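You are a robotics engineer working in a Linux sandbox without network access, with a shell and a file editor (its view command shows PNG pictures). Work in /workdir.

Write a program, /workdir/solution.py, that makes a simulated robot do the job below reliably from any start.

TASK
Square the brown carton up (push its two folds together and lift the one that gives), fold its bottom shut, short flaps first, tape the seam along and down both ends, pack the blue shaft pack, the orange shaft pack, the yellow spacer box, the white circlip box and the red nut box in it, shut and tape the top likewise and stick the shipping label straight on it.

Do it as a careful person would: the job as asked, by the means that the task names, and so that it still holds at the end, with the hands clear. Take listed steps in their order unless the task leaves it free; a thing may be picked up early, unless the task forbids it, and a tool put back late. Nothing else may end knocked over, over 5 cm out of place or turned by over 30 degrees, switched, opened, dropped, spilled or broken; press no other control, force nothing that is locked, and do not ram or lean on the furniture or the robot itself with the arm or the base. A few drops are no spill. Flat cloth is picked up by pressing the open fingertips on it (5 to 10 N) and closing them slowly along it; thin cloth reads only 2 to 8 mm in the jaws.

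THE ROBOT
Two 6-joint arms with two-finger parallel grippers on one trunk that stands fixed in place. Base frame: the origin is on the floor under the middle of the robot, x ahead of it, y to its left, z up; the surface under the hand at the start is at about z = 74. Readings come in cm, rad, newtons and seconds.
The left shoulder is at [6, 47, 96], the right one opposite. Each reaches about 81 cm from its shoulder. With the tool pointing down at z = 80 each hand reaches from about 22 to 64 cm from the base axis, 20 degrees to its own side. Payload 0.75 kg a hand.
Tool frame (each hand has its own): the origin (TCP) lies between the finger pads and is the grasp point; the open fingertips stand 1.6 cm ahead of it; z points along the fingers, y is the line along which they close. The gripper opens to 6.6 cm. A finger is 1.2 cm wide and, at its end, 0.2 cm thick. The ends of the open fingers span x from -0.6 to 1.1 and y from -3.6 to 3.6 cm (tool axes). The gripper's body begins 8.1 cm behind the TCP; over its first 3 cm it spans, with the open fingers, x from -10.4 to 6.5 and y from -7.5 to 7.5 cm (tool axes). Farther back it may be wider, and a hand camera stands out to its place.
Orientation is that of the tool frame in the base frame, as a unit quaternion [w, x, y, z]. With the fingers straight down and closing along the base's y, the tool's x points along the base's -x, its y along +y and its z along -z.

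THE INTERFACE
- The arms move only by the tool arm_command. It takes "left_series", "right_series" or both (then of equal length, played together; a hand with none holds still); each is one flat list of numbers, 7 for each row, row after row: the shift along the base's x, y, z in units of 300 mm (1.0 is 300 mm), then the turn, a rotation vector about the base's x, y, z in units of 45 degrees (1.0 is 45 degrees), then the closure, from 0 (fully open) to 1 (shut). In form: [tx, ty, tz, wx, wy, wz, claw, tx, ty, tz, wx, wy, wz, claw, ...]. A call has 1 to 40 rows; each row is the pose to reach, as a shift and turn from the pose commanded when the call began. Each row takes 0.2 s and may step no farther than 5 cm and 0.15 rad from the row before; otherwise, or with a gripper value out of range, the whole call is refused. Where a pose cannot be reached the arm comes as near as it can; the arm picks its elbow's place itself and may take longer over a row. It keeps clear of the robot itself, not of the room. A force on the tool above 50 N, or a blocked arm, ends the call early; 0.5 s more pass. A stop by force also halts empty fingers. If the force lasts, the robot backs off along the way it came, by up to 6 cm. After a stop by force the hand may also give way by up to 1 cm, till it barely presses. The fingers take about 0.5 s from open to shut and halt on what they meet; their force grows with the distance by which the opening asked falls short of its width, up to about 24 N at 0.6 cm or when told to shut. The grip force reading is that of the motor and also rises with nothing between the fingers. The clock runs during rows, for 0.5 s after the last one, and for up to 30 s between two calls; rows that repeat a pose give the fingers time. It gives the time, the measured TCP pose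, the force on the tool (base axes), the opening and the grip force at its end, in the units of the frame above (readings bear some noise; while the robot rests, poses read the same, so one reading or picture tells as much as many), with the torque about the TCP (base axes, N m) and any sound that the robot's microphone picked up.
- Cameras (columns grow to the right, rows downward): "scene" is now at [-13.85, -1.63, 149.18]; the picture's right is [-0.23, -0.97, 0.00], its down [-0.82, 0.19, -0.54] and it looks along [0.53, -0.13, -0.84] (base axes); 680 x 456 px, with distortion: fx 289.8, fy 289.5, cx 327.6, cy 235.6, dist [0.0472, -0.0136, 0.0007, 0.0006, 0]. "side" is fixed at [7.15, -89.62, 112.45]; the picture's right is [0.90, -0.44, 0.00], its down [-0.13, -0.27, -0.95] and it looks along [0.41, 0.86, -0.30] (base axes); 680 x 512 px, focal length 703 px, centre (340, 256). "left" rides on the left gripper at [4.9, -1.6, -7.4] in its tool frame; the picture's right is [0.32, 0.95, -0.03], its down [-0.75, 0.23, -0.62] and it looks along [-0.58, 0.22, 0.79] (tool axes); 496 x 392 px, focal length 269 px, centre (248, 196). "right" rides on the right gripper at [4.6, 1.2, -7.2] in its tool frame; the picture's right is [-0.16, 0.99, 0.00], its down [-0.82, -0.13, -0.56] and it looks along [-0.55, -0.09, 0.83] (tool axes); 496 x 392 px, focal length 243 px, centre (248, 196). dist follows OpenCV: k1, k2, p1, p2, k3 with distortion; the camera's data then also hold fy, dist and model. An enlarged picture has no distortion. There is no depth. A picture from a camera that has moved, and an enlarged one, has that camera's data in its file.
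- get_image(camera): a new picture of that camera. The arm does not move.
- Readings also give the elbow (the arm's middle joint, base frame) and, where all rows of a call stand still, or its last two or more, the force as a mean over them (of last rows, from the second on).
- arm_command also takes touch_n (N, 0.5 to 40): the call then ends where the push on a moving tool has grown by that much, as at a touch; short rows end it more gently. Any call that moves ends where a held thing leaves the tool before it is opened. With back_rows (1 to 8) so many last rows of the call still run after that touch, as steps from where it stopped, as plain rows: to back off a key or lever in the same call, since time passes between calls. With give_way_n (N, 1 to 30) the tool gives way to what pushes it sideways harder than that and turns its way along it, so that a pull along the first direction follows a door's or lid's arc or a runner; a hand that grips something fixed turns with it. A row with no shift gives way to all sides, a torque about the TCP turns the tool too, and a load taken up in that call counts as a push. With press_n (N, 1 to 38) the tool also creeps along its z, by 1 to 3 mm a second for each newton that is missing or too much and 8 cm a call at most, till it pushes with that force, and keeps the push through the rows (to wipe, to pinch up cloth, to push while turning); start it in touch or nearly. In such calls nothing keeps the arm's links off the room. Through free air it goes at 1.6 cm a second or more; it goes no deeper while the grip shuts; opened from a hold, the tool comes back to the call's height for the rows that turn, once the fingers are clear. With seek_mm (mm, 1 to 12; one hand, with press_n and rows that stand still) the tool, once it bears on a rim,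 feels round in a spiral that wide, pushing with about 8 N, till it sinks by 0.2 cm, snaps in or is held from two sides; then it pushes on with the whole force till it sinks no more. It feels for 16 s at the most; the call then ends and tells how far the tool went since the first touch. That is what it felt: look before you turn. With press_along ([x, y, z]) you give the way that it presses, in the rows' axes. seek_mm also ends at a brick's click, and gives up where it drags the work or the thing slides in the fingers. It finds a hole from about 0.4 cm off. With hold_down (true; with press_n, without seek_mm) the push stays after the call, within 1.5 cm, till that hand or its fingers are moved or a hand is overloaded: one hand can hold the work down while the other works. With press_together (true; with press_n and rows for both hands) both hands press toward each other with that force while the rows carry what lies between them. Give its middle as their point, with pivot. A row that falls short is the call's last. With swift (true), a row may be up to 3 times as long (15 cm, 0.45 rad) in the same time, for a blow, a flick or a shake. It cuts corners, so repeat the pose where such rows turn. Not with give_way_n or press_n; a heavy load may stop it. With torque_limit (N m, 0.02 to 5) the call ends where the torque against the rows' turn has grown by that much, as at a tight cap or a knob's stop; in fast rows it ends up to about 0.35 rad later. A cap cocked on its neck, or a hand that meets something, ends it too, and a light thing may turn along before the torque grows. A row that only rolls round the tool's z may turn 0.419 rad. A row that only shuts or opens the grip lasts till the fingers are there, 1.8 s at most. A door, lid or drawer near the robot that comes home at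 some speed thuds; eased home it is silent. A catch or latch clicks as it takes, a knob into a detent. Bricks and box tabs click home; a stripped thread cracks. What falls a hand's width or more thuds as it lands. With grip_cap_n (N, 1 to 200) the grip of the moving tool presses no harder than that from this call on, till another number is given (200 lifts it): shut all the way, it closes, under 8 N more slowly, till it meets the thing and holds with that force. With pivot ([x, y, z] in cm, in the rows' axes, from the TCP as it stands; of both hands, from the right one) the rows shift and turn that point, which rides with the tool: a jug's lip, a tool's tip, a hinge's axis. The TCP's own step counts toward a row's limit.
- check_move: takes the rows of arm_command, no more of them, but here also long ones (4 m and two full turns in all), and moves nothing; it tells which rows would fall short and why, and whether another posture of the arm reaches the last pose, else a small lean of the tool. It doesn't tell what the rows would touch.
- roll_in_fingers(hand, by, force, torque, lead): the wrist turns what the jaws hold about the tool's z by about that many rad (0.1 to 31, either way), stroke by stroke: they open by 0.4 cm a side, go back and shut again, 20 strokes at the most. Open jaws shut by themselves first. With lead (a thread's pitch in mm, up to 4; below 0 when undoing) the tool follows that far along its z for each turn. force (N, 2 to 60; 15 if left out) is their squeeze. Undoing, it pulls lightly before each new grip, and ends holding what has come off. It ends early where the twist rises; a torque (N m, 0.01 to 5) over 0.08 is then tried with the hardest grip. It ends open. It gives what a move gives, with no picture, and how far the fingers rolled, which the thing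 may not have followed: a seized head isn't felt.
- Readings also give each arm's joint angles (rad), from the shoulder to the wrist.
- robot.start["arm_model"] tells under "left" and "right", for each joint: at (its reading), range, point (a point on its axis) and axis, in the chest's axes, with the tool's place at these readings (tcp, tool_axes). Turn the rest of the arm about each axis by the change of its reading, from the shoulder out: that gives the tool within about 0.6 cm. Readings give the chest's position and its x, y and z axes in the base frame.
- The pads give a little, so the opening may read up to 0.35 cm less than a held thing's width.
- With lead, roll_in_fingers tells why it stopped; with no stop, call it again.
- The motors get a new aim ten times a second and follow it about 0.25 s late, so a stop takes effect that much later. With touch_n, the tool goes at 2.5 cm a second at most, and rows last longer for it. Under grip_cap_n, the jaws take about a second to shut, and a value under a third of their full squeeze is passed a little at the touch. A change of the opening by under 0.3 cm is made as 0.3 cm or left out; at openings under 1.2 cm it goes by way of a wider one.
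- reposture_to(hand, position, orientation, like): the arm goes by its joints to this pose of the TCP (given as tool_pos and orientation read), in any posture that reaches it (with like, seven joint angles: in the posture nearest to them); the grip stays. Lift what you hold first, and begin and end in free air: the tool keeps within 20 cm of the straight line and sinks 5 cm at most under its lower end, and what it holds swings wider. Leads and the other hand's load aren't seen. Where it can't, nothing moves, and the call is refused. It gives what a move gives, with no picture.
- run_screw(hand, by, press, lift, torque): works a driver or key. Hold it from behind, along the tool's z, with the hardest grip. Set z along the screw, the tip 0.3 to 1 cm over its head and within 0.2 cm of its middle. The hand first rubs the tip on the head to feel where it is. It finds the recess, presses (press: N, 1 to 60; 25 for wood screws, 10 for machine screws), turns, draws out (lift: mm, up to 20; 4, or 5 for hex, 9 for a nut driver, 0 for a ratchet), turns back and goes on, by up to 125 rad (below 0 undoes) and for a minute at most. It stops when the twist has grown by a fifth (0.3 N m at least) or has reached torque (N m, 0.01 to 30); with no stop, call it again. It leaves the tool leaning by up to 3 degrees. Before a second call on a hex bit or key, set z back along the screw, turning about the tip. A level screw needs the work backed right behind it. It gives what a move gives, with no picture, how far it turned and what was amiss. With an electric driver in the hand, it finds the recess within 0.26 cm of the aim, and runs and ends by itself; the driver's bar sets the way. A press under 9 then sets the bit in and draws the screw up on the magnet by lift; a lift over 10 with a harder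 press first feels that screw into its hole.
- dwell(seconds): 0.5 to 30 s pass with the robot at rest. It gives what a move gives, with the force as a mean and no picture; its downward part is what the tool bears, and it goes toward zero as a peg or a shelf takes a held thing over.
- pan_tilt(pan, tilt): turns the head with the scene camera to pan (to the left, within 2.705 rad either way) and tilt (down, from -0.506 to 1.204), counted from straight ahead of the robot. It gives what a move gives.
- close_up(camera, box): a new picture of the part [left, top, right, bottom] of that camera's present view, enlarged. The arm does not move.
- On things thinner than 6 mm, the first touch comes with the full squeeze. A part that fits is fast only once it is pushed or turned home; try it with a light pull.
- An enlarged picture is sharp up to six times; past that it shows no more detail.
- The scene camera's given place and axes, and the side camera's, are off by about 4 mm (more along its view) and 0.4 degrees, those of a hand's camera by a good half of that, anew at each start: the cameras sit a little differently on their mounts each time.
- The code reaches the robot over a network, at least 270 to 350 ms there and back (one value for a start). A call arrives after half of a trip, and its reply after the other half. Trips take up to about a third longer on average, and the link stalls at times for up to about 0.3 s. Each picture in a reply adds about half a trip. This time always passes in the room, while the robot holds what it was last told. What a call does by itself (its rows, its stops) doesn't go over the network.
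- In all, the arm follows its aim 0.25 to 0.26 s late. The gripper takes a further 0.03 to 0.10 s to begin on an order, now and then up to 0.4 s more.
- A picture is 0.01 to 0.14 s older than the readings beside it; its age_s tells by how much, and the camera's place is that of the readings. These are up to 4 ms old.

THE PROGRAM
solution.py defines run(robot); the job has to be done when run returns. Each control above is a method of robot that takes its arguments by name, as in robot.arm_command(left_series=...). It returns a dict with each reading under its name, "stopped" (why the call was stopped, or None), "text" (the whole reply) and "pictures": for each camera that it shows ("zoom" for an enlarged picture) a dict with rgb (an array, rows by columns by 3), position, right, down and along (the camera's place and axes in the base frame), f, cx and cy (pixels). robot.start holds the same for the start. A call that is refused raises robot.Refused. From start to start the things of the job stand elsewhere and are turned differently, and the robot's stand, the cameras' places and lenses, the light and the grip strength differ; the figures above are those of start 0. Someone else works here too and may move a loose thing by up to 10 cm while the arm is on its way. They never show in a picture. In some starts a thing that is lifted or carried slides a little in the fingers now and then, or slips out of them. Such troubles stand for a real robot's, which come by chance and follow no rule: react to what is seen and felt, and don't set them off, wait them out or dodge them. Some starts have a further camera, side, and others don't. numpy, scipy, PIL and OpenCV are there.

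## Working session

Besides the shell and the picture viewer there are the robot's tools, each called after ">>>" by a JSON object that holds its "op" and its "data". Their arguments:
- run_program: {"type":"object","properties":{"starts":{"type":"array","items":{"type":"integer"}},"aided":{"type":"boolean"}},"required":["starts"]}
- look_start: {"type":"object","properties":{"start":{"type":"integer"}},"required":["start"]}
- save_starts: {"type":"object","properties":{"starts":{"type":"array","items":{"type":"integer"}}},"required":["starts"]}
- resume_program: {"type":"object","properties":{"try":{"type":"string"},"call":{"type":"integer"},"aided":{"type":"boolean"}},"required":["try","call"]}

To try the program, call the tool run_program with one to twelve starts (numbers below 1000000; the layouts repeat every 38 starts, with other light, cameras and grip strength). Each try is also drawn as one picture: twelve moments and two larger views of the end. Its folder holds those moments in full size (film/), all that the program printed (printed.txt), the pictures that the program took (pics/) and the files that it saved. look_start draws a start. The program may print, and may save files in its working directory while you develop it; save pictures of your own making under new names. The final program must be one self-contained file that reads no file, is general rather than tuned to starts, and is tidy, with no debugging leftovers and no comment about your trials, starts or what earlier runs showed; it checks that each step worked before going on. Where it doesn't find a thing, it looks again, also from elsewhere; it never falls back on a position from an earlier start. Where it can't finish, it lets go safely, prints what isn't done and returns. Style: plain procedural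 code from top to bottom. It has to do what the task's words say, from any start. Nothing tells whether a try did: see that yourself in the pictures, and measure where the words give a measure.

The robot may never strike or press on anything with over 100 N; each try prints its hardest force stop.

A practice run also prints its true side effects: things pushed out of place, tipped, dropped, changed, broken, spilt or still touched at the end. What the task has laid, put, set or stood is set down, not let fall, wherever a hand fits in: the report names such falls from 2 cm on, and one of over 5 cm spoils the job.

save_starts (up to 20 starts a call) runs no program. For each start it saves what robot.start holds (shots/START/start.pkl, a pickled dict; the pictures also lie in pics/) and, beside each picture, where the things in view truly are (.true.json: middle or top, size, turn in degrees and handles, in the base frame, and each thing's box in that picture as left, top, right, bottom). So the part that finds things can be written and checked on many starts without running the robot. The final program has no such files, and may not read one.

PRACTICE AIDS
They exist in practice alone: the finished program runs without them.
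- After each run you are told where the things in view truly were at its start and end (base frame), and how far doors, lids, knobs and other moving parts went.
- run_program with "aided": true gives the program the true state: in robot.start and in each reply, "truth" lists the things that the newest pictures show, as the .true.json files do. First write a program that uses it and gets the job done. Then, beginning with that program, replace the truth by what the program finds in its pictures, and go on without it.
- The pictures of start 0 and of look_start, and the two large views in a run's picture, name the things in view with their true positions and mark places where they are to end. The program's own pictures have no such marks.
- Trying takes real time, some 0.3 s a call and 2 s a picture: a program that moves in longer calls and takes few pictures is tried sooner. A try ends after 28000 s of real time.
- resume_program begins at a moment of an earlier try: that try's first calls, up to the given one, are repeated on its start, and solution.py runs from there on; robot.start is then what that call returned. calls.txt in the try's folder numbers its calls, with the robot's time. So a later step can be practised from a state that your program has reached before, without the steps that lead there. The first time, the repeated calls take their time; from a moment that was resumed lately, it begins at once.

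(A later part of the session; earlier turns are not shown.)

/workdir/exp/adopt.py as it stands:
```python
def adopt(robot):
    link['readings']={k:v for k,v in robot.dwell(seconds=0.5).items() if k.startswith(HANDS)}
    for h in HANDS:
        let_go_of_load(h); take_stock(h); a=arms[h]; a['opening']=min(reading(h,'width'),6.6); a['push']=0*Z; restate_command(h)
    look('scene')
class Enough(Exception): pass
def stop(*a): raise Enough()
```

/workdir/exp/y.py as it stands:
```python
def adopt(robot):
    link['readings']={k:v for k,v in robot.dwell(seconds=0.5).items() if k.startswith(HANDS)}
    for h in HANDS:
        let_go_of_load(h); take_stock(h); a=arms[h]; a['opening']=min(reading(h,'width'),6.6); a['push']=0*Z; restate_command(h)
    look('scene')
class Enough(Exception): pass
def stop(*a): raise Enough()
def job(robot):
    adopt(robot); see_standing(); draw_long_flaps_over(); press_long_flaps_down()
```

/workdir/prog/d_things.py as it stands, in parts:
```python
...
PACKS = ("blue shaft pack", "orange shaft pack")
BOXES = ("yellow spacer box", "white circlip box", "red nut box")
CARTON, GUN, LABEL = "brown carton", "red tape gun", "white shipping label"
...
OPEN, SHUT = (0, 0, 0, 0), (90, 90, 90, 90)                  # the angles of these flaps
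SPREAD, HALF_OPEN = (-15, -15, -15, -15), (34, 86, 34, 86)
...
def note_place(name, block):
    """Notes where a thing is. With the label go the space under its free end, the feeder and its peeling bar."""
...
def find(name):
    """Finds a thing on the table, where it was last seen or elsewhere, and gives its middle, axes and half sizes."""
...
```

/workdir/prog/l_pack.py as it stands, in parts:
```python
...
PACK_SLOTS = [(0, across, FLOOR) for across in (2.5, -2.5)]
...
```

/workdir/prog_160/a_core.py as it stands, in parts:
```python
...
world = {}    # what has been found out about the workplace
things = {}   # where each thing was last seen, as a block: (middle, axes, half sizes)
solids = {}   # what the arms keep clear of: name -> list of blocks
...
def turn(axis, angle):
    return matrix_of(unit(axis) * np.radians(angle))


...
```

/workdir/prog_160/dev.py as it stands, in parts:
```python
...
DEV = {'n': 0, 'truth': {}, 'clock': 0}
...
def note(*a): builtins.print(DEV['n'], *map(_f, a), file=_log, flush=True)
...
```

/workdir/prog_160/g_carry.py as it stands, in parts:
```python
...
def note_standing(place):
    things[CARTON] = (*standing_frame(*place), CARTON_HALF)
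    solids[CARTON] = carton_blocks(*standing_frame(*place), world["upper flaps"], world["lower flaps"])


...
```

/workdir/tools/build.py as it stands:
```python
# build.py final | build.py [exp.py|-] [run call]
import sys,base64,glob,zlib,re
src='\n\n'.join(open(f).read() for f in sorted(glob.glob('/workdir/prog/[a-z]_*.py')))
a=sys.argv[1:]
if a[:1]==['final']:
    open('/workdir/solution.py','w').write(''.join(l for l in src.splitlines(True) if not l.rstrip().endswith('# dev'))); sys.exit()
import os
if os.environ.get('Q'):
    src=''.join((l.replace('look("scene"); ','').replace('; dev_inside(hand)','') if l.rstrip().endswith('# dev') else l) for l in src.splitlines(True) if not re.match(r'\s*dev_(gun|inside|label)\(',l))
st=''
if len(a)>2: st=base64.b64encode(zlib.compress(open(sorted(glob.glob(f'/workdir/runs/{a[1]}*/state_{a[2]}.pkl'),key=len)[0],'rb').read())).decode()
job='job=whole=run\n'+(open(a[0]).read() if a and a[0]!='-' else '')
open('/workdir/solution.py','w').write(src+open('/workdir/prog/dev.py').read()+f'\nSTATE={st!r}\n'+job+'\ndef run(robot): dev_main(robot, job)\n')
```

```bash
cd /workdir && cat prog/i_take.py; cat exp/adopt.py > exp/y.py; cat >> exp/y.py <<'EOF'
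def job(robot):
    adopt(robot)
    world.update({"upper flaps": SPREAD, "lower flaps": SHUT})
    note_standing(np.array([35.6,-0.2,-93]))
    for n,s in zip(PACKS,PACK_SLOTS):
        world['packed'][n]=s; solids.pop(n,None)
    y=[n for n in BOXES if 'yellow' in n][0]
    note_place(y,(np.array([36,8,things[y][0][2]]),turn(Z,-93),things[y][2]))
    find(GUN); world["gun's place"]=things[GUN]
    DEV['left']=7+BOXES.index(y)*0
    note(BOXES)
    whole(robot)
EOF
Q=1 python3 tools/build.py exp/y.py 168_start768005 139
```

```text
# ------------------------------------------------------------------ taking things and setting them down

GUN_GRIP, GUN_ROLLER, GUN_HANDLE = np.array([-3.3, -1.7, -1.4]), np.array([14.5, -5.15, 0.0]), 2.4
GUN_SLANT = 38   # leaning so, the fingers lie along enough of the handle to hold it against the roller's push
GUN_SLANTS, GUN_SWIVELS = range(GUN_SLANT, -15, -6), (0, 7, -7)
LIKELY_WEIGHTS = {**dict.fromkeys(PACKS, 5.5), **dict(zip(BOXES, (3.0, 1.6, 3.0))), GUN: 3.5, LABEL: 0.0}
SQUEEZE_PER_WEIGHT = {**dict(zip(PACKS, (3.0, 2.55))), **dict.fromkeys(BOXES, 3.3)}


def check_unmoved(hand, name):
    """Looks at a thing from the hand that is about to take it. Where two sightings differ by little, their mean is taken."""
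    before, view = things[name][0], look(hand)
    if not (confirmed(name, view) or confirmed(name, look_closely(corners_of(*things[name]), 5))):
        spotted(name, view, 0.8)
        raise Trouble(f"the {name} was moved")
    middle, axes, half = things[name]
    if length(middle - before) < 0.9:
        note_place(name, ((middle + before) / 2, axes, half))


def come_around(hand, name, route):
    """Takes a hand through the first two poses of route() to a thing, and watches on the way that this stays where it is."""
    travel(hand, route())
    for last in (False, True):
        check_unmoved(hand, name)
        move(**{hand: route()[1:2]})
        as_seen = things[name]
        if last or confirmed(name, look(hand)):
            return note_place(name, as_seen)
        note("NEAR", name)  # dev
        move(**{hand: route()[:1]})


def gripped(hand, name):
    width = GUN_HANDLE if name == GUN else 2 * things[name][2][1]
    return -1.0 < reading(hand, "width") - width < 1.4


def balls_of(blocks):
    """Rows of x, y, z and radius of balls that fill the blocks."""
    return np.array([[*(middle + way * axes[:, 0]), length(half[1:])] for middle, axes, half in blocks
                     for way in np.linspace(-1, 1, int(half[0] / half[1]) + 1) * (half[0] - half[1])])


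def note_grip(hand, name, frame):
    """Notes that a hand holds a thing whose middle and axes are now as the frame gives them."""
    (tip, fingers), (middle, axes) = pose_now(hand), frame[:2]
    balls = balls_of(gun_blocks(middle, axes) if name == GUN else [(middle, axes, things[name][2])])
    balls[:, :3] = (balls[:, :3] - tip) @ fingers
    arms[hand].update({"holds": name, "grip": ((tip - middle) @ axes, axes.T @ fingers), "load": balls, "weight": world["weights"][name],
                       "weight point": (middle - tip) @ fingers, "working point": (middle + axes @ GUN_ROLLER * (name == GUN) - tip) @ fingers})
    solids.pop(name, None)


def squeeze(hand, name):
    """Shuts the jaws as hard as a thing needs it. The grip for a heavy pack or box would crush a light one."""
    set_jaws(0, [hand], 200 if name == GUN else float(np.clip(SQUEEZE_PER_WEIGHT[name] * world["weights"][name], 8, 17)))


def close_on(hand, name):
    """Shuts the jaws on a thing, which squares itself up between them."""
    if held_up_by(hand) > 0.8:
        raise Trouble(f"the fingers do not get round the {name}")
    squeeze(hand, name)
    show("grip " + name, [hand])  # dev
    if not gripped(hand, name):
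        raise Trouble(f"the {name} is not in the jaws")
    (tip, fingers), (middle, axes, _) = pose_now(hand), things[name]
    squared = matrix_of(np.cross(axes[:, 1], fingers[:, 1]) * np.sign(axes[:, 1] @ fingers[:, 1])) @ axes
    offset = (tip - middle) @ axes * [1, 0, 1] + GUN_GRIP * Y * (name == GUN)
    note_grip(hand, name, (tip - squared @ offset, squared))
    things[name], arms[hand]["first grip"] = lying_under(name, carried_frame(hand)), arms[hand]["grip"]


def reach_round(hand, name, route):
    """Brings the open jaws round a thing. route() gives the poses that lead there, from where the thing was last seen."""
    come_around(hand, name, lambda: route() + [(route()[-1][0] + 5 * Z, *route()[-1][1:])])
    move(step=0.7, hold=1, **{hand: route()[2:]})


def rise(hand, up):
    """Raises a hand slowly and gives the height at which it comes to rest."""
    move(step=0.5, hold=2, **{hand: [shifted(hand, up * Z)]})
    return reading(hand, "tool_pos")[2]


def weigh(hand, name, sag):
    """Notes a box as heavier, and grips it harder, if the hand has come to rest lower with it than without it."""
    levers = point_rates(hand, arms[hand]["joints"][None], np.zeros(3))[1][0, 2]
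    give = (levers ** 2 * (1 + LOAD_FRICTION) / JOINT_STIFFNESS).sum() / 100
    arms[hand]["weight"] = world["weights"][name] = arms[hand]["weight"] + np.clip(0.75 * sag / give, 0, 0.75 * LIKELY_WEIGHTS[name])
    note("weighed", name, sag / give, world["weights"][name])  # dev
    squeeze(hand, name)


def take(hand, name, route):
    """Grips a thing and lifts it."""
    def lift(up):
        height = rise(hand, up)
        show("trial" if up == 2 else "lifted", [hand])  # dev
        if held_up_by(hand) < -1.2:
            spare = strength_to_spare(hand, *pose_now(hand), arms[hand]["weight"])
            world["weights"][name] += 0.8 + np.clip(spare / 7, 0, 0.8 if name in PACKS else 2)
            move(step=0.5, **{hand: [on_table]})
            raise Trouble(f"the {name} is too heavy at this reach")
        return height

    reach_round(hand, name, route)
    heights_when_empty = [rise(hand, up) for up in (2, -2) if name in BOXES]
    close_on(hand, name)
    on_table = pose_sent(hand)
    height = lift(2)
    if name in BOXES:
        weigh(hand, name, heights_when_empty[0] - height)
    lift(8 if name == GUN else 3)
    if not gripped(hand, name):
        raise Trouble(f"the {name} has slipped out")


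def holding_at(hand, frame):
    """The pose that brings what a hand holds to this middle and these axes."""
    return in_frame(frame, *arms[hand]["grip"], arms[hand]["opening"])


def carried_frame(hand):
    (tip, fingers), (offset, grip) = pose_now(hand), arms[hand]["grip"]
    return tip - fingers @ grip.T @ offset, fingers @ grip.T


def lying_under(name, frame):
    """A thing as it would lie on the table right under this middle and these axes."""
    return frame[0] * FLAT + things[name][0][2] * Z, turn(Z, yaw_of(frame[1][:, 0])), things[name][2]


def see_in_hand(hand):
    """Corrects the noted grip by a picture, since a thing may slide or swing between the pads."""
    name, (middle, axes), grip = arms[hand]["holds"], carried_frame(hand), arms[hand]["grip"][0]
    if not gripped(hand, name):
        raise Trouble(f"the {name} has slipped out")

    def block(numbers):
        turned = axes @ matrix_of(np.radians(numbers[3:]))
        return middle + axes @ (grip + numbers[:3]) - turned @ grip, turned, things[name][2]

    def shape(numbers):
        return looks_of(name, block(numbers))[0]

    guesses = [np.array([0, 0, 0, 0, swing, 0]) for swing in (0, 6, -6, 12, -12, 18, -18, 25, -25, 33, -33)]
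    view = look_closely(np.vstack(shape(guesses[0])), 5)
    hidden = hidden_part(view, as_parts(solids[CARTON]) if middle[2] < things[CARTON][0][2] + 5 else ())
    numbers, agreement, seen = best_fit(view, colour_of(name), hidden, shape, guesses, [0.5, 0.1, 0.4, 2, 8, 4 if name == GUN else 0.5])
    dev_view("held", view, parts=shape(numbers)); note("in hand", name, numbers, agreement, seen, dev_off(name, block(numbers)))  # dev
    if agreement > 0.65 and seen > 0.25:
        note_grip(hand, name, block(numbers))


def put_down(hand, block):
    """Sets what a hand holds on the table, to lie like this block. The table rights a gun that has tilted in the jaws."""
    if arms[hand]["holds"] == GUN:
        arms[hand]["grip"] = arms[hand]["first grip"]
    route = [holding_at(hand, (block[0] + up * Z, block[1])) for up in (10 if arms[hand]["holds"] == GUN else 5, 3, 1, 0.5, 0)]
    travel(hand, route)
    move(step=1, **{hand: route[1:2]})
    for pose in route[2:]:
        move(step=0.5, hold=1, **{hand: [pose]})
        note("lowered", held_up_by(hand))  # dev
        if held_up_by(hand) > 0.6:
            break
    leave(hand, block)


def leave(hand, block):
    note_place(arms[hand]["holds"], block)
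    release(hand, FULL_OPENING)
    withdraw(hand, 7)


def release(hand, opening):
    let_go_of_load(hand)
    move(hold=1, **{hand: [pose_sent(hand)]})
    set_jaws(opening, [hand])
```

>>> {"op": "resume_program", "data": {"try": "160_start768005", "call": 659, "aided": true}}

```text
start 768005: the program ran to its end; ended at 2204 s after 235 calls; force stops 0; side effects: ct spacers was dropped, not set down; picture: runs/173_start768005/film.png
truly, at the start (base frame, cm): brown carton middle [41.4, -7.2, 75.1], turned -65.0 degrees; blue shaft pack middle [70.2, -19.3, 76.2], turned 103.0 degrees; brown carton inside top [37.4, -9.1, 83.3], turned -65.0 degrees; orange shaft pack middle [64.6, 9.0, 76.2], turned 129.0 degrees; yellow spacer box middle [33.1, 22.7, 76.8], turned -73.0 degrees; white circlip box middle [47.1, 17.5, 76.8], turned -128.0 degrees; red nut box middle [45.2, 27.7, 76.8], turned -94.0 degrees; shipping label middle [58.1, 30.2, 82.3], turned -57.0 degrees; brown carton left bottom flap middle [31.2, -5.9, 75.8], turned to 0.0 degrees (shut 90.0, open 0.0); brown carton left wall middle [39.1, -2.2, 75.8], turned to 2.0 degrees (shut 90.0, open 0.0); brown carton front bottom flap middle [33.1, -11.0, 75.1], turned to 0.0 degrees (shut 90.0, open 0.0); brown carton left top flap middle [47.0, 1.5, 75.8], turned to 0.0 degrees (shut 90.0, open 0.0); brown carton front top flap middle [49.7, -3.4, 75.1], turned to 0.0 degrees (shut 90.0, open 0.0); brown carton back bottom flap middle [39.9, -25.5, 76.1], turned to 0.0 degrees (shut 90.0, open 0.0); brown carton back wall middle [48.2, -21.7, 76.1], turned to 178.0 degrees (shut 90.0, open 0.0); label feeder middle [60.3, 31.6, 78.5], turned -57.0 degrees
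truly, at the end (base frame, cm): brown carton middle [44.8, -12.2, 80.2], turned -53.0 degrees; blue shaft pack middle [35.7, -19.0, 77.1], turned 129.0 degrees; brown carton inside top [38.3, -17.1, 75.7], turned -53.0 degrees; orange shaft pack middle [41.6, -14.3, 77.1], turned 119.0 degrees; yellow spacer box middle [34.6, -11.1, 79.0], turned -55.0 degrees; white circlip box middle [43.8, -24.0, 80.5], turned 127.0 degrees; red nut box middle [38.5, -17.6, 80.5], turned 128.0 degrees; shipping label middle [41.3, -14.9, 85.5], turned -141.0 degrees
truly, parts that move: brown carton left bottom flap turns from 90 (shut) to 0 (open) degrees: 0 at the start, -16.1 to 100.8 on the way, 89.7 at the end; brown carton left wall turns from 90 (shut) to 0 (open) degrees: 2 at the start, 2 to 98.6 on the way, 90.4 at the end; brown carton front bottom flap turns from 90 (shut) to 0 (open) degrees: 0 at the start, 0 to 90.3 on the way, 90 at the end; brown carton left top flap turns from 90 (shut) to 0 (open) degrees: 0 at the start, -15.4 to 101.6 on the way, 89.9 at the end; brown carton front top flap turns from 90 (shut) to 0 (open) degrees: 0 at the start, -9.2 to 90.3 on the way, 90.2 at the end; brown carton back bottom flap turns from 90 (shut) to 0 (open) degrees: 0 at the start, -0.1 to 90.3 on the way, 90 at the end; brown carton back wall turns from 90 (shut) to 0 (open) degrees: 178 at the start, 45 to 178 on the way, 89.6 at the end; brown carton back top flap turns from 90 (shut) to 0 (open) degrees: 0 at the start, -10.9 to 90.3 on the way, 90.1 at the end
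Trouble in packing the red nut box: the red nut box was moved.
```

```bash
cd /workdir && grep -E "slipped|TROUBLE|CRASH|CKPT|plan" runs/173*/log.txt | cut -c1-230 | head -42
```

```text
146 slipped in yellow spacer box [ 0.47 -1.21 -0.51 -3.23  3.89] 0.95 0.95
147 CKPT packing the white circlip box t 1620.10 cpu 2.00
159 plan white circlip box (left (0 32 0) (8.80 0 -1.70) 32)
180 CKPT packing the red nut box t 1700.80 cpu 12.35
184 plan red nut box (left (0 8 0) (0.30 0 -1.70) 8)
191 TROUBLE the red nut box was moved (pack:2759 put_in:2721 take:1885 reach_round:1854 come_around:1802 check_unmoved:1792)
191 CKPT trouble t 1714.10 cpu 13.46
204 plan red nut box (left (0 8 0) (0.30 0 -1.70) 8)
226 CKPT bringing it back to the taping place t 1795.20 cpu 15.24
237 CKPT shutting and taping its top t 1820.20 cpu 16.38
244 CKPT creased t 1851.60 cpu 21.36
252 CKPT  t 1872.80 cpu 22.36
339 CKPT putting the tape gun back t 2101.00 cpu 35.57
340 CKPT sticking the label on t 2101.00 cpu 35.85
373 CKPT DONE t 2202.20 cpu 38.54
373 CKPT end t 2202.20 cpu 38.54
```

```bash
cd /workdir && python3 tools/build.py final && python3 tools/lint.py; wc -l solution.py; grep -n "# dev\|note(\|ckpt\|dev_" solution.py | head; cat tools/pick.py; rm -rf prog_174; cp -r prog prog_174; for r in 160 151 146; do ls -d runs/${r}_* | sed 's/.*start//' | awk '{printf "%d ", $1%38}'; echo; done
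```

```text
unused top ['run']
twice []
undefined top x
undefined top y
undefined top i
undefined top j
undefined top across
undefined top way
undefined top grip
2852 lines; longest 157 over 140: 25
[]
triple blank 0
2852 solution.py
import sys,random
random.seed(int(sys.argv[1])); print([38*random.randrange(100,26000)+int(l) for l in sys.argv[2:]])
21 14 33 22 36 23 27 17 25 0 19 30 
11 13 6 2 9 36 24 26 16 11 13 11 
2 4 13 25 14 27 1 9 15 7 11 10 
```

```bash
cd /workdir && python3 tools/pick.py 779 3 5 8 12 18 20 28 29 31 32 34 35
```

```text
[704979, 683245, 221016, 505108, 629032, 244588, 282520, 360687, 358143, 234568, 624032, 348305]
```

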